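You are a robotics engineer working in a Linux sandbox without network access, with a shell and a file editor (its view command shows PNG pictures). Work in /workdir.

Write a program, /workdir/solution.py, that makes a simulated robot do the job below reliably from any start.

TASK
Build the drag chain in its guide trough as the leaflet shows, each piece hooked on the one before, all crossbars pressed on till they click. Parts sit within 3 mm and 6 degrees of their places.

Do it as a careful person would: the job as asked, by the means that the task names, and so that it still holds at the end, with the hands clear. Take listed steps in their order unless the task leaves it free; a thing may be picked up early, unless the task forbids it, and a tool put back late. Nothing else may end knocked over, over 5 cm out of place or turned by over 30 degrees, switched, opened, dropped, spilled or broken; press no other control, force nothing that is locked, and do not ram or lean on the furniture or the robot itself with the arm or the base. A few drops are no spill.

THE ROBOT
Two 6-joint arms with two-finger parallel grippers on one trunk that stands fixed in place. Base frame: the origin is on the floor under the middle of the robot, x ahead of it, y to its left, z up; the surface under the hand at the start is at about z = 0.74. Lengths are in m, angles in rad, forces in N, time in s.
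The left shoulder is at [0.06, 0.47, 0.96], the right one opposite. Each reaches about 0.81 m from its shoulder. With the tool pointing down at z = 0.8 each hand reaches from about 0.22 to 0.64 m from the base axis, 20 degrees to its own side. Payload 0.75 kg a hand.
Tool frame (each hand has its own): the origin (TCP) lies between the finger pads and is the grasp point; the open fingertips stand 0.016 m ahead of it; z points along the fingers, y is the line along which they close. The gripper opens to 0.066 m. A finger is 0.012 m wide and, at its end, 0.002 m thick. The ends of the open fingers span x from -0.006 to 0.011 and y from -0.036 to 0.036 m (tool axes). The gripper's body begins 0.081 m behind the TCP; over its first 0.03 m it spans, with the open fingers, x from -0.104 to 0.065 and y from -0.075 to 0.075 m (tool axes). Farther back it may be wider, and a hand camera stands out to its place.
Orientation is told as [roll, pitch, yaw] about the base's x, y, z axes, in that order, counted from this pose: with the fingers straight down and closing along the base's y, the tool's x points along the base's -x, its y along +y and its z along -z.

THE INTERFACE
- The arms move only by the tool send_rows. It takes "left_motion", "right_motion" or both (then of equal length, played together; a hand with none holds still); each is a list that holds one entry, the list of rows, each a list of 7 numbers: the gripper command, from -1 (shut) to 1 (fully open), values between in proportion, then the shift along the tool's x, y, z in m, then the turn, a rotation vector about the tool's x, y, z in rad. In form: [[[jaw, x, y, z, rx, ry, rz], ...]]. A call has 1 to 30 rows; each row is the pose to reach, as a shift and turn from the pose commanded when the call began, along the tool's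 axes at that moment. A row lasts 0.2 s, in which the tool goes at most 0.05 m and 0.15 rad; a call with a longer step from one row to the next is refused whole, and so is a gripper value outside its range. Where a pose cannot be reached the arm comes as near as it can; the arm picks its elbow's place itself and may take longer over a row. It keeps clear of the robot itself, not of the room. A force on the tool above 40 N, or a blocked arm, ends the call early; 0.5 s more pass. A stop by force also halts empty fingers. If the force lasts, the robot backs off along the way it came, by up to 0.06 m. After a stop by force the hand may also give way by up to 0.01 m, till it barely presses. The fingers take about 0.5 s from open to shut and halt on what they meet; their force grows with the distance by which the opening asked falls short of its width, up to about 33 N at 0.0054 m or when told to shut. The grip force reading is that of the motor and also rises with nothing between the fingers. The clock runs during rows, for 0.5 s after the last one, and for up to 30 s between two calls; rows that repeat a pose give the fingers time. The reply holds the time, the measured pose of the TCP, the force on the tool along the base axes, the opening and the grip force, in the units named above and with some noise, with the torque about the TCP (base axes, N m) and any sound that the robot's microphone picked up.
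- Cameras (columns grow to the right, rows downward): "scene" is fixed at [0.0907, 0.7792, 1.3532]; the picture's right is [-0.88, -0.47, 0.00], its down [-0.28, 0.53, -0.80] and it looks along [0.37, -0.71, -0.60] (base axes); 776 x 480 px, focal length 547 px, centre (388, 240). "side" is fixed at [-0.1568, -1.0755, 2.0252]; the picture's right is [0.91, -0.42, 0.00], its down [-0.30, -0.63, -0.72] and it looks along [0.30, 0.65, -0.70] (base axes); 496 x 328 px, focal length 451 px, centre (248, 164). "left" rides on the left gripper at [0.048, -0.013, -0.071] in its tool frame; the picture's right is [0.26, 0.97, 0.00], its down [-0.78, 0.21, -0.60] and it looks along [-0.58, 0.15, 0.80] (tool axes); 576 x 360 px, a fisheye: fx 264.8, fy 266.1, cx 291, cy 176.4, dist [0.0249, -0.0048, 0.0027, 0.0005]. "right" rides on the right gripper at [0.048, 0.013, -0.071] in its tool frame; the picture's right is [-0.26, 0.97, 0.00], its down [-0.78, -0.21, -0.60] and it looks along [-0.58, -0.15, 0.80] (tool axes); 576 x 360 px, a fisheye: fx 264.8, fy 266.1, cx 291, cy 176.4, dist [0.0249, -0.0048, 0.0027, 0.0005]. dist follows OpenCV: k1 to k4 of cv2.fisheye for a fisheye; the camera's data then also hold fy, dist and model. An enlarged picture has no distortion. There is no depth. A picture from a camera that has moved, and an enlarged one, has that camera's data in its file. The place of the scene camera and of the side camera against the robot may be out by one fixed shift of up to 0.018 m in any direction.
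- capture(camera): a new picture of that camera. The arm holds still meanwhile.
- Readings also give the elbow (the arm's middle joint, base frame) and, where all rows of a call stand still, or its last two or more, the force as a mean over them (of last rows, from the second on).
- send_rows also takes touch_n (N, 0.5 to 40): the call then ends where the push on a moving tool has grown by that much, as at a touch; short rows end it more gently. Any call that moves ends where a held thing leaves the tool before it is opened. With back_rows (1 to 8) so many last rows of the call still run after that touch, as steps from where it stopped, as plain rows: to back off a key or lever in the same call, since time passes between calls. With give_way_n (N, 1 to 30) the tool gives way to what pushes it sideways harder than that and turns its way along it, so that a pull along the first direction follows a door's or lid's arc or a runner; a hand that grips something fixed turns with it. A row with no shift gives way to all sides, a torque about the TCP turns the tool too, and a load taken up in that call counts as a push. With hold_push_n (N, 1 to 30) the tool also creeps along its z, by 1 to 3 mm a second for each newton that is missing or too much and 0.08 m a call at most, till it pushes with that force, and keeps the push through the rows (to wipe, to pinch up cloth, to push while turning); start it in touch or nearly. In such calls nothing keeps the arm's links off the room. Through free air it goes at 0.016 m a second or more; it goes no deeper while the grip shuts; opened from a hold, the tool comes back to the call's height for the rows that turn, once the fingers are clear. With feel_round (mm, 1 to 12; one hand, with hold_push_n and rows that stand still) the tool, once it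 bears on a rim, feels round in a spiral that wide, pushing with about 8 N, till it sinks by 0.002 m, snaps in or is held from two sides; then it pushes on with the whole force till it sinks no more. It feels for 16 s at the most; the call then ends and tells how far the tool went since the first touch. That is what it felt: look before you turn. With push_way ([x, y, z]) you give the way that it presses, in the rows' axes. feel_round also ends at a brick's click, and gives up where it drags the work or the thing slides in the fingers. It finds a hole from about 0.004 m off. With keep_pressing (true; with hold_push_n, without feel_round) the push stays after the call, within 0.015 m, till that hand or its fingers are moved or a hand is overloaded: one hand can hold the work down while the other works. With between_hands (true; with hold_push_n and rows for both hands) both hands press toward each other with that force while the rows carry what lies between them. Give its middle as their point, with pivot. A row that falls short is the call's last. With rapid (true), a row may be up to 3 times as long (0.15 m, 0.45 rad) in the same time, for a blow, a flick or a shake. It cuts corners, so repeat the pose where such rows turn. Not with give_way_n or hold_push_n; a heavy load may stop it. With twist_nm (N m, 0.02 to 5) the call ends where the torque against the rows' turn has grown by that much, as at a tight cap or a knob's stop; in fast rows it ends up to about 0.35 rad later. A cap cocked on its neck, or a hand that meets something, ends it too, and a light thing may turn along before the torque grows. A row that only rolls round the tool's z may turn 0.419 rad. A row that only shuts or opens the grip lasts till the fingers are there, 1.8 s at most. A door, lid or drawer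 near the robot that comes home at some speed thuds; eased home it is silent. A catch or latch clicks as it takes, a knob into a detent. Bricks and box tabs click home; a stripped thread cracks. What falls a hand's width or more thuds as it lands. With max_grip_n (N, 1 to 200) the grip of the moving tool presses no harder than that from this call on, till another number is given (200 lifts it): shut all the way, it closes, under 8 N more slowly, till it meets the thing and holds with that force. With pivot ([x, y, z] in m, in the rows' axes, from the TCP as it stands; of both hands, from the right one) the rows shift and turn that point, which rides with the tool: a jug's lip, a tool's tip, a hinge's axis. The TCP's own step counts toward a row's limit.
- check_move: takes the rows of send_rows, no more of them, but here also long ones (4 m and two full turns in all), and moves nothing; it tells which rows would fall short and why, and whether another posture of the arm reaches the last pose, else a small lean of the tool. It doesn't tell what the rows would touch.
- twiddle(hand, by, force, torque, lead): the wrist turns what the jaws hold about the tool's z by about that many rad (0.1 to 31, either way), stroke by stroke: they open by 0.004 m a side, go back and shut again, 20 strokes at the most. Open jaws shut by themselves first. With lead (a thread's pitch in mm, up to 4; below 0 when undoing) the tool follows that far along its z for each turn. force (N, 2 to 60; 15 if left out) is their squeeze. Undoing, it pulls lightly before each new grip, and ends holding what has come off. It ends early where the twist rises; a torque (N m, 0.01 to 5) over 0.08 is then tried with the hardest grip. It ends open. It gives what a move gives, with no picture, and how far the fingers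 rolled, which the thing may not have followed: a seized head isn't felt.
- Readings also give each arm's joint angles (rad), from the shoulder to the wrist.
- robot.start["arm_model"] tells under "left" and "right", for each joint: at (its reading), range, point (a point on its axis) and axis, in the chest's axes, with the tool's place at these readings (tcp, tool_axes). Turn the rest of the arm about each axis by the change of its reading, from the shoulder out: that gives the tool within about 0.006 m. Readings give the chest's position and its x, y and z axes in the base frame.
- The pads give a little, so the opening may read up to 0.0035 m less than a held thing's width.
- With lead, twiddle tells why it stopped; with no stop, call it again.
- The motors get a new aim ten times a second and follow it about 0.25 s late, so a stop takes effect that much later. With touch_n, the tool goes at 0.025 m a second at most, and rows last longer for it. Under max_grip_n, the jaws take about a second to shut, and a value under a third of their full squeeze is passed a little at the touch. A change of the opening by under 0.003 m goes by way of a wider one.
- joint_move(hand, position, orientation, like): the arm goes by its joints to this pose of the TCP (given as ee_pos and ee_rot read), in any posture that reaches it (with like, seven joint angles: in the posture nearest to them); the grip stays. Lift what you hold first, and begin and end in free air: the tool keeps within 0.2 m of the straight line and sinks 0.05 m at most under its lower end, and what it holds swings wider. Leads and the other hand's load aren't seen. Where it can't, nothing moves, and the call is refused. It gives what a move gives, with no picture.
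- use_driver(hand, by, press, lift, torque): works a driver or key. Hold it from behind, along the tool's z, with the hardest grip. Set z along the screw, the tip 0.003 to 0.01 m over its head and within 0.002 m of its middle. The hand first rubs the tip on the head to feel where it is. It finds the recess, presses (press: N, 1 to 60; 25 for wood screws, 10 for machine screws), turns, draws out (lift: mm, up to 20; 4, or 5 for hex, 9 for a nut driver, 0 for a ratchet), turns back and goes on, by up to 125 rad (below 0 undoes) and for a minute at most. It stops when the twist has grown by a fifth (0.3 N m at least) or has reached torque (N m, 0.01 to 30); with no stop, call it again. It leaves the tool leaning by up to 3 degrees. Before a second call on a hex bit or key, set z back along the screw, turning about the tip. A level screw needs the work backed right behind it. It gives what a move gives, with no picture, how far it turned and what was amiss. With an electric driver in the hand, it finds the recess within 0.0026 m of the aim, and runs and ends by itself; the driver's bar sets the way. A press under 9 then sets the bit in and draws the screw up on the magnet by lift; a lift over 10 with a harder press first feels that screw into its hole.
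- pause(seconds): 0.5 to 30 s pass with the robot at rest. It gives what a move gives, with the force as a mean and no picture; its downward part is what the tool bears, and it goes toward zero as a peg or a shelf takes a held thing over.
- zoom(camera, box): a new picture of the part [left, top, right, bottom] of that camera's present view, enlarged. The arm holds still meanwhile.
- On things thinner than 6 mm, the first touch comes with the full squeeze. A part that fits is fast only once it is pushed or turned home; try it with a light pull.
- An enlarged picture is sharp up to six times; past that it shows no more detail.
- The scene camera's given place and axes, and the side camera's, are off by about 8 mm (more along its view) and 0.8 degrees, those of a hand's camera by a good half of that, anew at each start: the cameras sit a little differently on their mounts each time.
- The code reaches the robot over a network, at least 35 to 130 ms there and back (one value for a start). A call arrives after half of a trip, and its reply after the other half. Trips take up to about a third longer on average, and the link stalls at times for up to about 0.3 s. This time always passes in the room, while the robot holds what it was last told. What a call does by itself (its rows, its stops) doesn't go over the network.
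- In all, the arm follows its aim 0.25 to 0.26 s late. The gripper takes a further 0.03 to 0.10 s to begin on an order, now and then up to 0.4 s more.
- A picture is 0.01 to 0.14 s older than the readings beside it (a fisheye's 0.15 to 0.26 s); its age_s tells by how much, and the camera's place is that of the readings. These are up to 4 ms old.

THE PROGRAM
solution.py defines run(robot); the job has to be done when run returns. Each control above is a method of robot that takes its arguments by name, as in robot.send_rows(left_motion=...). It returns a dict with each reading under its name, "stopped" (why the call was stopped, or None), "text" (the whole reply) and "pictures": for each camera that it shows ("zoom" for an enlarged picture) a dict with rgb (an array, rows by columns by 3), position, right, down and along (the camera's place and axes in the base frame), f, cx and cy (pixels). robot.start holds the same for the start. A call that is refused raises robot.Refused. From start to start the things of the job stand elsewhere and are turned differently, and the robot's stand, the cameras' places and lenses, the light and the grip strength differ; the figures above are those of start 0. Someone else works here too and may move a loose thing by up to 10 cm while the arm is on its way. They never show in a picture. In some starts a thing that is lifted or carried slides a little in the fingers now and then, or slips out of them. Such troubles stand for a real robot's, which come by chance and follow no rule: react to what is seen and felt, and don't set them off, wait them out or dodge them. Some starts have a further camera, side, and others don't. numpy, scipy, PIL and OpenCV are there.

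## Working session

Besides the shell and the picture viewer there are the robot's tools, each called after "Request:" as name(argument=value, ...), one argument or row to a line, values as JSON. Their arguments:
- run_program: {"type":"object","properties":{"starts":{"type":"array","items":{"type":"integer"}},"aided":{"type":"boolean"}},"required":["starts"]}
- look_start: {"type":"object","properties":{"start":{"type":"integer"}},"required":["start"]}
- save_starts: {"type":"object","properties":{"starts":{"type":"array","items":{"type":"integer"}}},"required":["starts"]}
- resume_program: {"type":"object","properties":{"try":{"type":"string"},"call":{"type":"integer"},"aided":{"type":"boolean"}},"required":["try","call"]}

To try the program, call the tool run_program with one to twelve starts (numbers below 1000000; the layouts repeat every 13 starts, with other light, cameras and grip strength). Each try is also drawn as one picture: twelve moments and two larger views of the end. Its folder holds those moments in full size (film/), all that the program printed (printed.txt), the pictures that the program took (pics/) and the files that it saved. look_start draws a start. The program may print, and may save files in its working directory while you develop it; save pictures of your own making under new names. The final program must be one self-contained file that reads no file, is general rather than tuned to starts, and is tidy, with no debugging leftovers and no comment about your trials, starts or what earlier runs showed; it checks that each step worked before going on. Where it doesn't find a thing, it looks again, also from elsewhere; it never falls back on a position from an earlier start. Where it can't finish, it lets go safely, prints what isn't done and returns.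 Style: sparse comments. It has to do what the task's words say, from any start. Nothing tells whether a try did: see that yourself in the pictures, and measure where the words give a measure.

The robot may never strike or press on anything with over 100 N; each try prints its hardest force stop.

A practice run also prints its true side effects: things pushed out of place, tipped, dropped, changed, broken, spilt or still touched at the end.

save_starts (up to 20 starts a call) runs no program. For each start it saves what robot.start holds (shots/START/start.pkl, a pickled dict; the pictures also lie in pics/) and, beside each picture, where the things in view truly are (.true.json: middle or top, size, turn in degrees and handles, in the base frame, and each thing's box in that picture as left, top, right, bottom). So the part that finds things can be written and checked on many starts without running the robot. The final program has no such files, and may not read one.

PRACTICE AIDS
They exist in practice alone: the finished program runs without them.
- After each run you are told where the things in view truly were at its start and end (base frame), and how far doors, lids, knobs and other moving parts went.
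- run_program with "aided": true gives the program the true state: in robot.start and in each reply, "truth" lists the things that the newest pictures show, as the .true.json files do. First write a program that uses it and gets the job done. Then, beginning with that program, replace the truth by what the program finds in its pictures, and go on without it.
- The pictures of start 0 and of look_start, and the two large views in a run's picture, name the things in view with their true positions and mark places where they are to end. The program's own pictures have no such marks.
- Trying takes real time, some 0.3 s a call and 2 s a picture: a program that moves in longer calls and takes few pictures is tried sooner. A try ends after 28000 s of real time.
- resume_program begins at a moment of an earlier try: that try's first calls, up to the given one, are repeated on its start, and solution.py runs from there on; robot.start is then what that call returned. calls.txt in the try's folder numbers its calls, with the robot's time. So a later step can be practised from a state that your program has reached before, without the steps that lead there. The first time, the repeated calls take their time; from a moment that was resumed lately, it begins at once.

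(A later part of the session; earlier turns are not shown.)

```bash
cd /workdir; ls; ls src dev; wc -l src/*.py; cat src/a_geom.py src/b_shape.py src/c_models.py
```

```text
dev
pics
runs
shots
solution.py
src
start0
dev:
base0.py
build.py
common.py
field.pkl
field.py
fingerfit.py
fric.py
hook.py
joint.py
measure.py
mos.py
mounts.pkl
pm.py
t_cal.py
t_dbg.py
t_det.py
t_kin.py
t_kit.py
t_ortho.py
t_plan.py
x_noise.py
x_survey.py

src:
a_geom.py
b_shape.py
c_models.py
d_view.py
e_kin.py
f_estimate.py
g_arm.py
h_calibrate.py
i_bench.py
j_plan.py
   83 src/a_geom.py
   99 src/b_shape.py
  108 src/c_models.py
  216 src/d_view.py
   52 src/e_kin.py
   55 src/f_estimate.py
  168 src/g_arm.py
  104 src/h_calibrate.py
  216 src/i_bench.py
  131 src/j_plan.py
 1232 total
"""Builds the drag chain: anchor, links, end bracket, then the crossbars.

Poses are 4x4 matrices. Things are located by fitting edge models to pictures.
"""
from copy import copy
from functools import cached_property
from itertools import product

import cv2
import numpy as np
from scipy.spatial.transform import Rotation

MM = 0.001
DEG = np.pi / 180
UP = np.array([0.0, 0.0, 1.0])
HANDS = ("left", "right")


# ---------------------------------------------------------------- poses

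def pose(position=(0, 0, 0), rotation=None):
    T = np.eye(4)
    T[:3, 3] = position
    if rotation is not None:
        T[:3, :3] = rotation
    return T


def rot(vector):
    return cv2.Rodrigues(np.array(vector, float))[0]


def rotvec(R):
    return Rotation.from_matrix(R[:3, :3]).as_rotvec()


def shift(x=0.0, y=0.0, z=0.0):
    return pose((x, y, z))


def turn(x=0.0, y=0.0, z=0.0):
    return pose(rotation=rot((x, y, z)))


def inv(T):
    return pose(-T[:3, :3].T @ T[:3, 3], T[:3, :3].T)


def apply(T, points):
    return np.asarray(points) @ T[:3, :3].T + T[:3, 3]


def nudged(T, step):
    """T shifted by step[:3] and turned about its own origin by step[3:], in outer axes."""
    return pose(T[:3, 3] + step[:3], rot(step[3:]) @ T[:3, :3])


def offset(goal, T):
    """The step that nudges T to goal."""
    return np.r_[goal[:3, 3] - T[:3, 3], rotvec(goal[:3, :3] @ T[:3, :3].T)]


def norm(v):
    return np.linalg.norm(v, axis=-1)


def unit(v):
    v = np.asarray(v, float)
    return v / np.maximum(norm(v), 1e-12)[..., None]


def dot(a, b):
    return np.einsum("...i,...i->...", a, b)


def first(entry):
    return entry[0]


def heading(T):
    return np.arctan2(T[1, 0], T[0, 0])


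# ---------------------------------------------------------------- shapes

class Shape:
    """Points along a body's edges, and convex solids that tell what it hides. Built in mm."""

    def __init__(self, spacing=1.5):
        self.spacing = spacing
        self.rows, self.solids, self.hulls = [], [], []

    def edge(self, a, b, normal1, normal2, bevel):
        count = max(1, int(round(norm(b - a) / self.spacing)))
        core = -bevel * (normal1 + normal2) / (1 + normal1 @ normal2)
        for s in (np.arange(count) + 0.5) / count:
            self.rows.append([*(a + s * (b - a) + core) * MM, *unit(b - a), *normal1, *normal2, bevel * MM])

    def loft(self, base, top, bevel=0.3, edges=True, solid=True, hole=False):
        """A body between two outlines with matching corners."""
        base, top = np.array(base, float), np.array(top, float)
        area = np.cross(base, np.roll(base, -1, 0)).sum(0)
        if area @ (top.mean(0) - base.mean(0)) < 0:
            base, top, area = base[::-1], top[::-1], -area
        cap = unit(area)
        sides = unit(np.cross(np.roll(base, -1, 0) - top, np.roll(top, -1, 0) - base))
        if hole:
            sides = -sides
        for i in range(len(base) if edges else 0):
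            j = (i + 1) % len(base)
            self.edge(base[i], base[j], -cap, sides[i], bevel)
            self.edge(top[i], top[j], cap, sides[i], bevel)
            if sides[i - 1] @ (base[j] - base[i]) < -1e-6:
                self.edge(base[i], top[i], sides[i - 1], sides[i], bevel)
        if solid and not hole:
            normals = np.vstack([sides, cap, -cap])
            self.solids.append(np.c_[normals, dot(normals, np.vstack([base, top[0], base[0]])) * MM])
            self.hulls.append(np.vstack([base, top]) * MM)

    def prism(self, outline, axis, low, high, **options):
        outline = np.array(outline, float)
        self.loft(np.insert(outline, axis, low, 1), np.insert(outline, axis, high, 1), **options)

    def box(self, xs, ys, zs, **options):
        self.prism([(xs[0], ys[0]), (xs[1], ys[0]), (xs[1], ys[1]), (xs[0], ys[1])], 2, *zs, **options)

    def done(self):
        rows = np.array(self.rows)
        self.points, self.tangents, self.normal1, self.normal2 = (rows[:, i:i + 3] for i in (0, 3, 6, 9))
        self.bevel = rows[:, 12]
        self.sharp = dot(self.normal1, self.normal2) < 0.8
        self.planes = np.vstack(self.solids)
        self.first_plane = np.cumsum([0] + [len(s) for s in self.solids[:-1]])
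        self.corners = np.vstack(self.hulls)
        self.middle = (self.corners.min(0) + self.corners.max(0)) / 2
        self.radius = norm(self.corners - self.middle).max()
        return self

    def outline(self, eye, every=1):
        """Edge points that face the eye: places, outward directions, and which are silhouettes."""
        sight = eye - self.points
        front1, front2 = dot(sight, self.normal1) > 0, dot(sight, self.normal2) > 0
        rim = front1 != front2
        index = np.flatnonzero(rim | (front1 & self.sharp))[::every]
        rim = rim[index]
        ridge = unit(self.normal1[index] + self.normal2[index])
        out = unit(np.cross(self.tangents[index], sight[index]))
        out *= np.where(dot(out, ridge) < 0, -1, 1)[:, None]
        points = self.points[index] + self.bevel[index, None] * np.where(rim[:, None], out, ridge)
        probes = self.points[index] + (1.42 * self.bevel[index, None] + 0.1 * MM) * ridge
        seen = ~self.hides(probes, eye)
        return points[seen], out[seen], rim[seen]

    def hides(self, points, eye, margin=0.0):
        hidden = np.zeros(len(points), bool)
        sight = unit(points - eye)
        near = np.flatnonzero(norm(np.cross(sight, self.middle - eye)) < self.radius + margin)
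        if len(near):
            normals, reach = self.planes[:, :3], self.planes[:, 3] + margin
            start = (normals @ points[near].T - reach[:, None]).astype(np.float32)
            slope = (normals @ eye - reach).astype(np.float32)[:, None] - start
            slope[slope == 0] = 1e-12
            crossing = -start / slope
            enter = np.maximum.reduceat(np.where(slope < 0, crossing, 0), self.first_plane)
            leave = np.minimum.reduceat(np.where(slope > 0, crossing, 1), self.first_plane)
            hidden[near] = (np.maximum(enter, 0) < np.minimum(leave, 1)).any(0)
        return hidden


def arc(u, v, radius, first, last, count):
    angles = np.radians(np.linspace(first, last, count))
    return list(zip(u + radius * np.cos(angles), v + radius * np.sin(angles)))


def circle(u, v, radius):
    return arc(u, v, radius, 0, 337.5, 16)


def lattice(xs, ys, zs):
    return np.array(list(product(xs, ys, zs))) * MM


# Chain pieces: x runs from the hooks to the studs, z up from the underside.

PITCH = 50 * MM
PART_WIDTH = 56 * MM
LINK_COUNT = 6
ANCHOR_SEAT = shift(-172 * MM, 0, 6 * MM)
BAR_SEAT = shift(z=15 * MM)
BOARD_LOW, BOARD_HIGH = np.array([-0.39, -0.167]), np.array([0.39, 0.143])
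BOARD_THICKNESS = 10 * MM
TABLE_FRONT = -0.202
TROUGH_HALF = np.array([228, 34.5]) * MM
FINGERTIP = np.array([5, 0, 16]) * MM
SIDES = (1, -1)


def add_body(shape, walls, floor, thickness, holes=()):
    for side in SIDES:
        shape.box(walls, (side * 19.75, side * 28), (0, 27))
    shape.box(floor, (-20.5, 20.5), (0, thickness))
    for x in holes:
        shape.prism(circle(x, 0, 3.65), 2, 0, thickness, hole=True, bevel=0.1)


def add_studs(shape):
    for side in SIDES:
        shape.prism([(7, 0), *arc(25, 17, 17, -90, 90, 11), (7, 34)], 1, side * 19.75, side * 23.4)
        shape.prism(circle(25, 17, 4.9), 1, side * 22.5, side * 28)


def add_hooks(shape):
    nose = arc(-25, 17, 17, 90, 234, 9)
    slot = [(-33.4, 2.5), (-30.4, 7.5), *arc(-25, 17, 5.4, 180, 0, 9), (-19.6, 5), (-17.6, 0)]
    for side in SIDES:
        span = (side * 24.2, side * 28)
        shape.prism([(-7, 0), (-7, 34), *nose, *slot], 1, *span, solid=False)
        shape.box((-19.6, -7), span, (0, 34), edges=False)
        shape.prism([(-30.4, 33), *nose[2:], (-30.4, 6)], 1, *span, edges=False)
        shape.prism([(-30.4, 22.4), (-19.6, 22.4), (-19.6, 34), (-25, 34), (-30.4, 33)], 1, *span, edges=False)


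def make_link():
    shape = Shape()
    add_body(shape, (-7, 7), (-7, 16), 3.7)
    add_studs(shape)
    add_hooks(shape)
    return shape.done()


def make_anchor():
    shape = Shape()
    add_body(shape, (-45.2, 7), (-45.2, 7), 4.7, holes=(-33.2, -14.2))
    add_studs(shape)
    return shape.done()


def make_end():
    shape = Shape()
    add_body(shape, (-7, 42.2), (-7, 42.2), 4.7, holes=(12.1, 30.2))
    add_hooks(shape)
    return shape.done()


def make_bar():
    shape = Shape(0.8)
    shape.box((-6.5, 6.5), (-28, 28), (12, 21), bevel=0.9)
    for side in SIDES:
        leg = [(15, 0), (16.8, 0), (19.15, 2.8), (19.15, 13), (15, 13)]
        shape.prism([(side * y, z) for y, z in leg], 0, -6.5, 6.5, bevel=0.1)
    return shape.done()


def make_kit():
    """The trough on its board. Its hulls are what is not green: the trough and the label."""
    shape = Shape(7.0)
    shape.box((-228, 228), (-34.4, 34.4), (0, 6))
    for side in SIDES:
        wall = [(29, 6), (35, 6), (35, 12.3), (33.1, 15), (30.9, 15), (29, 12.3)]
        shape.prism([(side * y, z) for y, z in wall], 0, -228, 228, bevel=0.2)
    shape.spacing = 1.0
    shape.box((-228, -221), (-29, 29), (6, 20), bevel=0.6)
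    for x in (-205.2, -186.2):
        shape.prism(circle(x, 0, 2.9), 2, 6.2, 18.5, bevel=0.7)
    shape.spacing = 2.5
    shape.box(*np.c_[BOARD_LOW, BOARD_HIGH] / MM, (-BOARD_THICKNESS / MM, 0), bevel=1.0)
    shape.hulls[-1] = lattice((-381, -279), (-164, -152), (0,))
    return shape.done()


def make_fingers(gap):
    shape = Shape(1.0)
    tip = np.array([(0, 0, 16), (10, 0, 16), (10, 1.6, 16), (0, 1.6, 16)])
    taper = np.array([(-13.3, 3.7, -36.5), (3.3, 3.7, -36.5), (7.3, 16.3, -36.5), (-9, 20, -36.5)])
    for side in SIDES:
        flip, place = np.array([1, side, 1]), (0, gap / MM / 2, 0)
        shape.loft((tip + 2.4 * taper + place) * flip, (tip + place) * flip, bevel=0.1)
        shape.box((0, 30), side * (place[1] + np.array([3, 40])), (-75, -38), edges=False)
    return shape.done()


SHAPES = {"anchor": make_anchor(), "link": make_link(), "end": make_end(), "bar": make_bar()}
KIT = make_kit()
FINGER = np.vstack([lattice((-1, 5, 11), (0, 3), (16,)), lattice((-4, 4, 12), (1, 7), (8,)),
                    lattice((-8, 2, 13), (2, 12), (-2,)), lattice((-13, 1, 15), (3, 18), (-14,))])
PALM = np.vstack([lattice(np.linspace(-104, 65, 9), (-75, 75), (-81,)),
                  lattice((-104, 65), np.linspace(-50, 50, 5), (-81,)), lattice((65,), (-30, 0, 30), (-68,))])
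HAND = np.vstack([lattice((-1, 11), (-36, 36), (16,)), PALM])
```

```bash
cd /workdir; cat src/d_view.py src/e_kin.py src/f_estimate.py
```

```text
# ---------------------------------------------------------------- pictures

SLIDE_LIMIT = 60
LENIENCY = {"anchor": 0.0, "end": 0.0, "link": 0.08, "bar": -0.05}


class View:
    """An undistorted picture and the camera's pose as the robot tells it."""

    def __init__(self, picture):
        self.rgb = np.ascontiguousarray(picture["rgb"], np.uint8)
        self.f = picture["f"]
        self.centre = np.array([picture["cx"], picture["cy"]]) - 0.5
        axes = np.array([picture["right"], picture["down"], picture["along"]]).T
        self.told = pose(picture["position"], Rotation.from_matrix(axes).as_matrix())
        self.size = np.array(self.rgb.shape[1::-1])
        self.tone = cv2.GaussianBlur(16 * np.sqrt(self.rgb.astype(np.float32) + 8), (0, 0), 0.8)
        self.block([])

    def project(self, points):
        return self.f * points[..., :2] / np.maximum(points[..., 2:], 1e-3) + self.centre

    def ray(self, pixel):
        return unit(np.r_[(np.asarray(pixel) - self.centre) / self.f, 1.0])

    def inside(self, pixels, margin=3):
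        return ((pixels >= margin) & (pixels <= self.size - 1 - margin)).all(-1)

    def sample(self, image, pixels):
        pixels = pixels.astype(np.float32)
        return cv2.remap(image, pixels[..., 0], pixels[..., 1], cv2.INTER_LINEAR, borderMode=cv2.BORDER_REPLICATE)

    def visible(self, shape, T, others=(), every=1):
        """Edge points of a shape at T (camera frame): places, pixels, pixel normals, silhouette flags."""
        points, out, rim = shape.outline(inv(T)[:3, 3], every)
        points, out = apply(T, points), out @ T[:3, :3].T
        keep = (points[:, 2] > 0.02) & self.inside(self.project(points))
        points, out, rim = points[keep], out[keep], rim[keep]
        for other, place, margin in [*others, *self.blockers]:
            back = inv(place)
            keep = ~other.hides(apply(back, points), back[:3, 3], margin)
            points, out, rim = points[keep], out[keep], rim[keep]
        return points, self.project(points), unit(out[:, :2]), rim

    def edges_near(self, pixels, normals, reach, count=4):
        """Distances along each normal to the strongest like-directed edges, and their strengths."""
        steps = np.arange(-reach - 2, reach + 3)
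        line = pixels[:, None] + steps[:, None] * normals[:, None]
        side = 1.5 * normals[:, None, ::-1] * (1, -1)
        left, mid, right = (self.sample(self.tone, line + k * side) for k in (-1, 0, 1))
        profile = (left + mid + right) / 3
        across = norm(profile[:, 2:] - profile[:, :-2]) / 2
        along = norm(left - right)[:, 2:-2] / 3
        return crests(across, steps[2:-2], along < 0.6 * across[:, 1:-1], count)

    @property
    def pose(self):
        return self.arm.place(self.q) @ self.arm.camera

    @cached_property
    def chroma(self):
        r, g, b = np.moveaxis(cv2.GaussianBlur(self.rgb.astype(np.float32), (0, 0), 1.0) + 6, 2, 0)
        return np.dstack([(g - r) / (g + r), (b - g) / (b + g)])

    @cached_property
    def green(self):
        share = np.minimum(self.chroma[..., 0], (self.chroma[..., 0] - 1.5 * self.chroma[..., 1]) / 2)
        return np.clip((share - 0.03) / 0.06, 0, 1)

    @cached_property
    def grey(self):
        return (np.abs(self.chroma - (0, 0.02)) < 0.07).all(-1)

    @cached_property
    def colours(self):
        """For each kind of part, the pixels that have its colour."""
        cyan, blue = np.moveaxis(self.chroma, 2, 0)
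        light = cv2.GaussianBlur(self.rgb.mean(2), (0, 0), 1.0)
        board = np.median(light[self.green > 0.5]) if self.green.mean() > 0.03 else np.median(light)
        return {"anchor": (cyan > 0.03) & (blue > 0.05) & (cyan + blue > 0.15), "end": cyan + blue < -0.36,
                "link": self.grey & (light < 1.25 * board), "bar": self.grey & (light > min(1.2 * board, 215))}

    def merit(self, kind, fit):
        """A fit's score, lessened where the picture lacks the part's colour."""
        if kind not in self.colours or not fit.score:
            return fit.score
        inside = self.cover([(SHAPES[kind], fit.T)], -1) & (self.clear > 0)
        own, filled = (mask[inside].sum() / (inside.sum() + 1) for mask in (self.colours[kind], self.colours[kind] | self.grey))
        return fit.score * min(1, own / 0.3) * min(1, filled / 0.8) + LENIENCY[kind]

    def share(self, shape, T, others=()):
        """How much of a shape's outline is in plain sight."""
        if not self.inside(self.project(apply(T, shape.corners))).any():
            return 0.0
        return len(self.visible(shape, T, others, 4)[0]) / max(len(shape.outline(inv(T)[:3, 3], 4)[0]), 1)

    def ground(self, pixel, height):
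        """The point at this height that a pixel shows."""
        eye = self.pose
        ray = eye[:3, :3] @ self.ray(pixel)
        return eye[:3, 3] + ray * (height - eye[2, 3]) / min(ray[2], -0.02)

    def block(self, blockers):
        """Sets the (shape, pose, margin) bodies that hide part of the picture."""
        self.blockers = blockers
        self.clear = np.float32(~self.cover([blocker[:2] for blocker in blockers], 6))

    def cover(self, bodies, grow=0):
        """The pixels that these (shape, pose) pairs take up."""
        mask = np.zeros(self.rgb.shape[:2], np.uint8)
        for shape, T in bodies:
            for hull in shape.hulls:
                points = apply(T, hull)
                if points[:, 2].max() > 0.02:
                    cv2.fillConvexPoly(mask, cv2.convexHull(np.int32(np.round(self.project(points)))), 1)
        kernel = np.ones((2 * abs(grow) + 1,) * 2, np.uint8)
        return (cv2.dilate if grow > 0 else cv2.erode)(mask, kernel) > 0

    @cached_property
    def edge_maps(self):
        """At half size, for eight directions: how near a clear edge of that direction is."""
        small = cv2.resize(self.tone, None, fx=0.5, fy=0.5, interpolation=cv2.INTER_AREA)
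        gx, gy = cv2.Sobel(small, -1, 1, 0) / 12, cv2.Sobel(small, -1, 0, 1) / 12
        xx, yy, xy = dot(gx, gx), dot(gy, gy), dot(gx, gy)
        angle, size = 0.5 * np.arctan2(2 * xy, xx - yy), np.sqrt(xx + yy)
        grid = np.dstack(np.meshgrid(np.arange(size.shape[1]), np.arange(size.shape[0])))
        across = np.dstack([np.cos(angle), np.sin(angle)])
        crest = clarity(size) * (size >= np.maximum(self.sample(size, grid + across), self.sample(size, grid - across)))
        maps = []
        for k in range(8):
            layer = (crest * np.cos(angle - k * np.pi / 8) ** 20).astype(np.float32)
            layer = cv2.GaussianBlur(cv2.dilate(layer, np.ones((3, 3))), (0, 0), 1.0)
            maps.append(np.pad(layer, SLIDE_LIMIT))
        return np.array(maps)

    def slide(self, pixels, normals, rim, reach):
        """The shift of these edge pixels, within reach, that matches the picture best; and how well."""
        r = int(min(reach / 2, SLIDE_LIMIT - 1))
        layers = np.round(np.arctan2(normals[:, 1], normals[:, 0]) * 8 / np.pi).astype(int) % 8
        corners = np.round(pixels / 2 - 0.25).astype(int) + SLIDE_LIMIT - r
        trust = np.where(rim, 1.0, 0.4).tolist()
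        total = np.zeros((2 * r + 1, 2 * r + 1), np.float32)
        for k, (u, v), w in zip(layers.tolist(), corners.tolist(), trust):
            total += w * self.edge_maps[k, v:v + 2 * r + 1, u:u + 2 * r + 1]
        v, u = np.unravel_index(total.argmax(), total.shape)
        return 2.0 * np.array([u - r, v - r]), total[v, u] / max(sum(trust), 1)

    def slid(self, T, point, pixels):
        """T carried round the camera so that point (camera frame) moves by pixels."""
        axis = np.cross(unit(point), self.ray(self.project(point) + pixels))
        return turn(*axis) @ T


def crests(profile, places, valid, count):
    """The highest peaks of each row: where they lie and how high they are."""
    a, b, c = profile[:, :-2], profile[:, 1:-1], profile[:, 2:]
    height = np.where((b >= a) & (b > c) & valid, b, 0)
    best = np.argsort(-height, axis=1)[:, :count]
    places = places + np.clip(0.5 * (a - c) / np.minimum(a - 2 * b + c, -1e-6), -1, 1)
    return np.take_along_axis(places, best, 1), np.take_along_axis(height, best, 1)


def clarity(strength):
    excess = np.maximum(strength - 1.5, 0)
    return excess / (excess + 4)


class Fit:
    """A pose (camera frame), the share of its edges that the picture shows, and its certainty."""

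    def __init__(self, T, score=0.0, count=0, information=None):
        self.T, self.score, self.count = T, score, count
        self.information = np.zeros((6, 6)) if information is None else information


def slopes(view, points, normals, origin):
    """How far each edge pixel moves along its normal for a step of the body about origin."""
    along = np.c_[normals, -dot(normals, points[:, :2]) / points[:, 2]] * (view.f / points[:, 2:])
    return np.c_[along, np.cross(points - origin, along)]


def belief(place_sd, turn_sd, axes=None):
    """Information matrix for a pose known to these deviations along the given axes."""
    axes = np.eye(3) if axes is None else axes[:3, :3]
    weights = np.r_[np.ones(3) / np.square(place_sd), np.ones(3) / np.square(turn_sd)]
    both = np.kron(np.eye(2), axes)
    return both @ np.diag(weights) @ both.T


def refine(view, shape, T, prior, reaches=(10, 5, 3), others=(), expected=None, every=1):
    """Moves T till the shape's edges lie on the picture's; prior ties it to expected."""
    expected = T if expected is None else expected
    fit = Fit(T)
    for reach in reaches:
        points, pixels, normals, rim = view.visible(shape, T, others, every)
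        if len(points) < 12:
            return Fit(T)
        places, strengths = view.edges_near(pixels, normals, reach)
        clear = clarity(strengths)
        trust = np.where(rim, 1.0, 0.5)
        body = apply(inv(T), points)
        for spread in np.geomspace(0.6 * reach, max(0.2 * reach, 0.8), 5):
            points = apply(T, body)
            misses = places - dot(view.project(points) - pixels, normals)[:, None]
            votes = clear * np.exp(-0.5 * (misses / spread) ** 2)
            votes *= (trust / (votes.sum(1) + 0.25))[:, None]
            J = slopes(view, points, normals, T[:3, 3])
            scale = every / (2.0 * spread) ** 2
            information = scale * (J.T * votes.sum(1)) @ J
            pull = scale * J.T @ (votes * misses).sum(1) + prior @ offset(expected, T)
            T = nudged(T, np.linalg.solve(information + prior, pull))
        hits = (clear * np.exp(-0.5 * (misses / 1.3) ** 2)).max(1)
        fit = Fit(T, hits @ trust / trust.sum(), len(points) * every, information)
    return fit


# ---------------------------------------------------------------- kinematics

JOINTS = [0, 1, 3, 4, 5, 6]
JOINT_AXES = np.eye(3)[[2, 1, 1, 0, 1, 0]]
TOOL_DOWN = np.diag([-1.0, 1.0, -1.0])


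class Linkage:
    """Waist, shoulder, elbow and a spherical wrist; all angles are zero when stretched along x."""

    def __init__(self, model, chest):
        points = np.array(model["point"])[JOINTS] + chest
        tool = pose(model["tcp"] + chest, np.array(model["tool_axes"]).T)
        self.shoulder = points[1]
        self.upper, self.fore = norm(points[2] - points[1]), norm(points[4] - points[2])
        self.hand = norm(tool[:3, 3] - points[4])
        q = self.solve(tool)
        signs = np.sign(dot(self.forward(q)[1][3:].T, np.array(model["axis"])[JOINTS]))
        ends = q + signs * (np.array(model["range"])[JOINTS].T - np.array(model["at"])[JOINTS])
        self.low, self.high = ends.min(0), ends.max(0)

    def forward(self, q):
        """The tool's pose and its Jacobian."""
        R, points, axes = np.eye(3), [self.shoulder], []
        for axis, angle, length in zip(JOINT_AXES, q, (0, self.upper, self.fore, 0, 0, self.hand)):
            R = R @ rot(axis * angle)
            axes.append(R @ axis)
            points.append(points[-1] + length * R[:, 0])
        tip = points.pop()
        return pose(tip, R) @ turn(y=np.pi / 2), np.c_[np.cross(axes, tip - points), axes].T

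    def solve(self, T):
        """Joint angles for one pose or many. The elbow comes out straight where a pose is too far."""
        pointing = T[..., :3, 2]
        reach = T[..., :3, 3] - self.hand * pointing - self.shoulder
        a, b = self.upper, self.fore
        bend = np.arccos(np.clip((dot(reach, reach) - a * a - b * b) / (2 * a * b), -1, 1))
        rise = np.arcsin(unit(reach)[..., 2]) + np.arctan2(b * np.sin(bend), a + b * np.cos(bend))
        ahead = unit(reach * (1, 1, 0))
        fore = np.cos(rise - bend)[..., None] * ahead + np.sin(rise - bend)[..., None] * UP
        elbow_axis, wrist_axis = np.cross(UP, ahead), np.cross(fore, pointing)
        return np.stack([np.arctan2(reach[..., 1], reach[..., 0]), -rise, bend,
                         np.arctan2(dot(np.cross(elbow_axis, wrist_axis), fore), dot(elbow_axis, wrist_axis)),
                         np.arctan2(norm(wrist_axis), dot(fore, pointing)),
                         np.arctan2(dot(wrist_axis, T[..., :3, 0]), dot(wrist_axis, T[..., :3, 1]))], -1)

    def freedom(self, q):
        """A measure (rad) of the room left to the joint limits, a straight elbow and a straight wrist."""
        limits = np.minimum(q - self.low, self.high - q).min(-1)
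        return np.minimum.reduce([2 * limits, q[..., 2], q[..., 4]])


# ---------------------------------------------------------------- estimation

class Estimate:
    """A Kalman filter over the errors of both arms and the poses of all things."""

    def __init__(self):
        self.cov = np.zeros((0, 0))
        self.members = []

    def enrol(self, member, deviations):
        slot = slice(len(self.cov), len(self.cov) + len(deviations))
        self.cov = np.pad(self.cov, (0, len(deviations)))
        self.members.append((member, slot))
        self.loosen(slot, deviations)
        return slot

    def loosen(self, slot, deviations, keep=1.0):
        self.cov[slot] *= keep
        self.cov[:, slot] *= keep
        self.cov[slot, slot] += np.diag(np.square(deviations))

    def rows(self, *blocks):
        H = np.zeros((len(blocks[0][1]), len(self.cov)))
        for slot, block in blocks:
            H[:, slot] += block
        return H

    def spread(self, H):
        return H @ self.cov @ H.T

    def update(self, H, information, pull):
        link = self.cov @ H.T
        gain = link @ np.linalg.inv(np.eye(len(H)) + information @ H @ link)
        self.cov -= gain @ information @ link.T
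        self.cov = (self.cov + self.cov.T) / 2
        step = gain @ pull
        for member, slot in self.members:
            member.absorb(step[slot])


def deviations(place, angle):
    return np.r_[np.ones(3) * place, np.ones(3) * angle]


def lever(arm):
    """Carries a small motion over to a point that rides along at this offset."""
    M = np.eye(6)
    M[:3, 3:] = np.cross(np.eye(3), arm).T
    return M


def both(R):
    return np.kron(np.eye(2), R[:3, :3])
```

```bash
cd /workdir; cat src/g_arm.py src/h_calibrate.py
```

```text
# ---------------------------------------------------------------- arms

TABLE_Z = 0.74
BOARD_Z = TABLE_Z + BOARD_THICKNESS
TRAVEL_Z = BOARD_Z + 60 * MM
OPEN_GAP = 66 * MM
ZOOM_BOX = [141, 0, 441, 250]
ROW_SHIFT, ROW_TURN, ROWS_PER_CALL = 0.04, 0.13, 22
JOINT_PLAY = np.array([0.002, 0.0145, 0.0045, 0.0035, 0.003, 0.0015])
WANDER = deviations(0.8 * MM, 0.2 * DEG)


class Arm:
    """Moves one arm in true coordinates. A joint trails its aim by its play, which is made up for."""

    def __init__(self, robot, name, estimate):
        self.robot, self.name, self.estimate = robot, name, estimate
        self.linkage = Linkage(robot.start["arm_model"][name], np.array(robot.start["chest position"]))
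        self.side = np.sign(self.linkage.shoulder[1])
        self.errors = np.zeros(24)
        self.slot = estimate.enrol(self, np.r_[np.full(6, 0.04), deviations(0.01, 0.01),
                                               deviations(2 * MM, 0.006), WANDER])
        self.lag = np.zeros(6)
        self.clicks = 0
        self.jaw = 1.0
        self.held = self.grip = None
        self.camera = self.told_camera = None
        self.note(robot.start)
        self.last_seen_from = self.q

    def note(self, reply):
        rotation = Rotation.from_euler("xyz", reply[self.name + "_ee_rot"]).as_matrix() @ TOOL_DOWN
        self.read = pose(reply[self.name + "_ee_pos"], rotation)
        self.gap = reply[self.name + "_finger_gap"]
        self.force = np.array(reply[self.name + "_wrist_force"])
        self.q = self.linkage.solve(self.read)

    def picture(self):
        view = View(self.robot.zoom(camera=self.name, box=ZOOM_BOX)["pictures"]["zoom"])
        if self.camera is None:
            self.camera = self.told_camera = inv(self.read) @ view.told
        view.arm, view.gap = self, self.gap
        view.q = self.linkage.solve(view.told @ inv(self.told_camera))
        view.block([(make_fingers(self.gap), inv(self.camera), 0.7 * MM)])
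        return view

    def wander(self, q):
        """What the error model misses changes from one posture to the next."""
        keep = np.exp(-norm(q - self.last_seen_from) - 0.02)
        self.last_seen_from = q
        self.errors[18:] *= keep
        self.estimate.loosen(slice(self.slot.stop - 6, self.slot.stop), WANDER * np.sqrt(1 - keep ** 2), keep)

    def absorb(self, step):
        self.errors += step

    def mounts(self):
        """The true arm is the ideal one with shifted joint zeros, between these two small offsets."""
        shoulder = pose(self.linkage.shoulder)
        return (nudged(shoulder, self.errors[6:12]) @ inv(shoulder),
                nudged(np.eye(4), self.errors[12:18] + self.errors[18:]))

    def place(self, q):
        stand, flange = self.mounts()
        return stand @ self.linkage.forward(q + self.errors[:6])[0] @ flange

    def joints(self, T):
        stand, flange = self.mounts()
        return self.linkage.solve(inv(stand) @ T @ inv(flange)) - self.errors[:6]

    def freedom(self, T):
        q = self.joints(T)
        return np.minimum(self.linkage.freedom(q), self.linkage.freedom(q + self.errors[:6]))

    @property
    def tool(self):
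        return self.place(self.q)

    def sensitivity(self, q):
        T, J = self.linkage.forward(q + self.errors[:6])
        return np.c_[J, lever(T[:3, 3] - self.linkage.shoulder), both(T), both(T)]

    def send(self, aims, **options):
        """Plays joint aims as rows."""
        back = inv(self.linkage.forward(self.q + self.lag)[0])
        steps = [back @ self.linkage.forward(aim)[0] for aim in aims]
        rows = [[float(v) for v in (self.jaw, *step[:3, 3], *rotvec(step))] for step in steps]
        return self.play_rows(rows, aims[-1], options)

    def play_rows(self, rows, aim, options):
        reply = self.robot.send_rows(**{self.name + "_motion": [rows]}, **options)
        self.note(reply)
        self.lag = np.clip(aim - self.q, -JOINT_PLAY, JOINT_PLAY)
        self.clicks += "click" in reply["text"]
        return reply

    def follow(self, path, holds=2, **options):
        """Goes through these joint angles, in as many calls as it takes."""
        path = list(path) + [path[-1]] * holds
        while True:
            aims, last, lag = [self.q + self.lag], self.q, self.lag
            while path and len(aims) < ROWS_PER_CALL:
                q = path.pop(0)
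                moving = np.abs(q - last) > 2e-4
                lag = np.where(moving, np.sign(q - last) * JOINT_PLAY, lag)
                last = np.where(moving, q, last)
                step = self.linkage.forward(q)[1] @ (q + lag - aims[-1])
                count = int(max(norm(step[:3]) / ROW_SHIFT, norm(step[3:]) / ROW_TURN) / 1.1) + 1
                aims += list(np.linspace(aims[-1], q + lag, count + 1)[1:])
            reply = self.send(aims[1:], **options)
            if reply["stopped"] or not path:
                return reply

    def line(self, goal, stride=15 * MM, **options):
        """Goes straight to a pose."""
        start = self.tool
        step = offset(goal, start)
        count = int(max(norm(step[:3]) / stride, norm(step[3:]) / ROW_TURN)) + 1
        return self.follow([self.joints(nudged(start, step * (i + 1) / count)) for i in range(count)], **options)

    def outline(self):
        """Points of the hand and its load, in the tool frame."""
        return HAND if self.held is None else np.vstack([HAND, apply(self.grip, self.held.shape.corners)])

    def travel(self, goal):
        """Goes to a pose by the joints, high enough to pass over everything on the table."""
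        outline = self.outline()

        def raised(T):
            return shift(z=max(0.0, TRAVEL_Z - apply(T, outline)[:, 2].min())) @ T

        start = self.tool
        ends = self.joints(raised(start)), self.joints(raised(goal))
        poses = [start] + [raised(self.place(q)) for q in np.linspace(*ends, 30)] + [goal]
        steps = np.array([offset(b, a) for a, b in zip(poses, poses[1:])])
        rows = np.r_[0, np.cumsum(np.maximum(norm(steps[:, :3]) / ROW_SHIFT, norm(steps[:, 3:]) / ROW_TURN))]
        ramp = np.arange(1, rows[-1] + 4)
        ramp = np.cumsum(np.minimum(np.minimum(ramp, ramp[::-1]), 3))
        joints = self.joints(np.array(poses))
        return self.follow(np.array([np.interp(ramp / ramp[-1] * rows[-1], rows, j) for j in joints.T]).T)

    def push(self, shifts, **options):
        """Shifts the aim by these offsets in turn, without turning it."""
        rows = [[self.jaw, *map(float, step @ self.tool[:3, :3]), 0.0, 0.0, 0.0] for step in np.array(shifts)]
        aim = self.linkage.solve(pose(shifts[-1]) @ self.linkage.forward(self.q + self.lag)[0])
        return self.play_rows(rows, aim, options)

    def squeeze(self, gap, **options):
        self.jaw = float(2 * min(gap / OPEN_GAP, 1) - 1)
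        return self.push(np.zeros((3, 3)), **options)

    def miss(self, goal, point):
        return apply(goal, point) - apply(self.tool, point)

    def steer(self, goal, point, tolerance, tries=10):
        """Sinks a point of the tool to its goal in short steps, and trims it along the tool's level axes."""
        across = unit(goal[:3, 1] * (1, 1, 0))
        axes = np.array([np.cross(across, UP), across, UP])
        for _ in range(tries):
            miss = axes @ self.miss(goal, point)
            off = np.abs(miss) > tolerance
            if not off.any():
                return True
            step = (0.7 * miss + 0.3 * MM * np.sign(miss) * off) @ axes
            self.push([step / 2, step, step])
        return False


# ---------------------------------------------------------------- camera mount and board

def calibrate_camera(arm, views):
    """Finds where the camera sits from the fingers, which alone stay sharp in the mean of many views."""
    view = copy(views[0])
    view.block([])
    view.tone = np.mean([v.tone for v in views], 0)
    view.tone += 1.5 * norm(np.std([v.tone for v in views], 0))[..., None]
    fits = [fit_fingers(view, inv(arm.told_camera), reach) for reach in (35, 65, 110)]
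    best = max(fits, key=lambda fit: fit.score)
    arm.camera = inv(best.T)
    for view in views:
        view.block([(make_fingers(view.gap), best.T, 0.7 * MM)])
    return best.score > 0.6


def fit_fingers(view, T, first_reach):
    fingers = make_fingers(view.gap)
    for reach in (first_reach, 30, 20):
        points, pixels, normals, rim = view.visible(fingers, T)
        body = apply(inv(T), points)
        planes, misses = [], []
        for side in SIDES:
            near = rim & (body[:, 2] > 0) & (body[:, 1] * side > 0)
            tip = apply(T, FINGERTIP + (0, side * view.gap / 2, 0))
            ray = view.ray(view.project(tip) + view.slide(pixels[near], normals[near], rim[near], reach)[0])
            planes.append(np.eye(3) - np.outer(ray, ray))
            misses.append(-planes[-1] @ tip)
        T = pose(np.linalg.lstsq(np.vstack(planes), np.hstack(misses), rcond=None)[0]) @ T
    return refine(view, Fingertips(fingers), T, belief(3 * MM, 0.005), (10, 6, 4, 3))


class Fingertips:
    def __init__(self, fingers):
        self.fingers = fingers

    def outline(self, eye, every=1):
        points, out, rim = self.fingers.outline(eye, every)
        keep = rim & (points[:, 2] > -12 * MM)
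        return points[keep], out[keep], rim[keep]


class Shoreline:
    """Where the green of the board ends: at its rim and at the trough."""

    def __init__(self):
        rows = []
        for low, high, z, sign in ((BOARD_LOW, BOARD_HIGH, 0, 1), (-TROUGH_HALF, TROUGH_HALF, 13 * MM, -1)):
            corners = np.array([(low[0], low[1], z), (high[0], low[1], z), (high[0], high[1], z), (low[0], high[1], z)])
            for a, b in zip(corners, np.roll(corners, -1, 0)):
                out = sign * unit(np.cross(b - a, UP))
                rows += [[*p, *out, *unit(b - a)] for p in np.linspace(a, b, int(norm(b - a) / (5 * MM)))[1:-1]]
        self.points, self.out, self.tangents = np.split(np.array(rows), 3, 1)

    def outline(self, eye, every=1):
        out = unit(np.cross(self.tangents, eye - self.points))
        return self.points, out * np.sign(dot(out, self.out))[:, None], np.ones(len(out), bool)


class GreenView(View):
    """A view whose only edges lead from green to something else."""

    def __init__(self, view):
        self.__dict__.update(view.__dict__)

    def edges_near(self, pixels, normals, reach, count=2):
        run = max(4, reach // 2)
        steps = np.arange(-reach - run - 1, reach + run + 2)
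        sums = np.cumsum(self.sample(self.green, pixels[:, None] + steps[:, None] * normals[:, None]), 1)
        drop = (2 * sums[:, run:-run] - sums[:, :-2 * run] - sums[:, 2 * run:]) / run
        return crests(20 * drop, steps[run + 1:-run - 1] + 0.5, drop[:, 1:-1] > 0.6, count)


SHORELINE = Shoreline()


def plan_view(views, grid, layer):
    """The sum of a layer of the pictures at these points, and how many pictures show each."""
    total, count = np.zeros((2, *grid.shape[:2]), np.float32)
    for view in views:
        pixels = view.project(apply(inv(view.pose), grid))
        seen = view.inside(pixels) * view.sample(view.clear, pixels)
        total += seen * view.sample(np.float32(layer(view)), pixels)
        count += seen
    return total, count


def rough_kit_pose(views):
    """Lays the green of all views on a plan of the table and matches the board against it."""
    grid = np.dstack(np.meshgrid(np.arange(-0.2, 1.1, 0.01), np.arange(-0.9, 0.9, 0.01), [BOARD_Z], indexing="ij"))
    total, count = plan_view(views, grid, lambda view: 2 * view.green - 1)
    half = 42
    patch = grid[:2 * half + 1, :2 * half + 1] - grid[half, half]
    matches = []
    for yaw in np.arange(0, 360, 2) * DEG:
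        local = apply(turn(z=-yaw), patch)[..., :2]
        beyond = np.maximum(BOARD_LOW - local, local - BOARD_HIGH).max(-1)
        pattern = np.where(beyond < 0, 1 - 3 * (np.abs(local) < TROUGH_HALF).all(-1), -1.0 * (beyond < 0.03))
        match = cv2.matchTemplate(total / (count + 0.5), np.float32(pattern), cv2.TM_CCORR)
        i, j = np.unravel_index(match.argmax(), match.shape)
        matches.append((match[i, j] / np.abs(pattern).sum(), pose(grid[i + half, j + half]) @ turn(z=yaw)))
    return max(matches, key=first)
```

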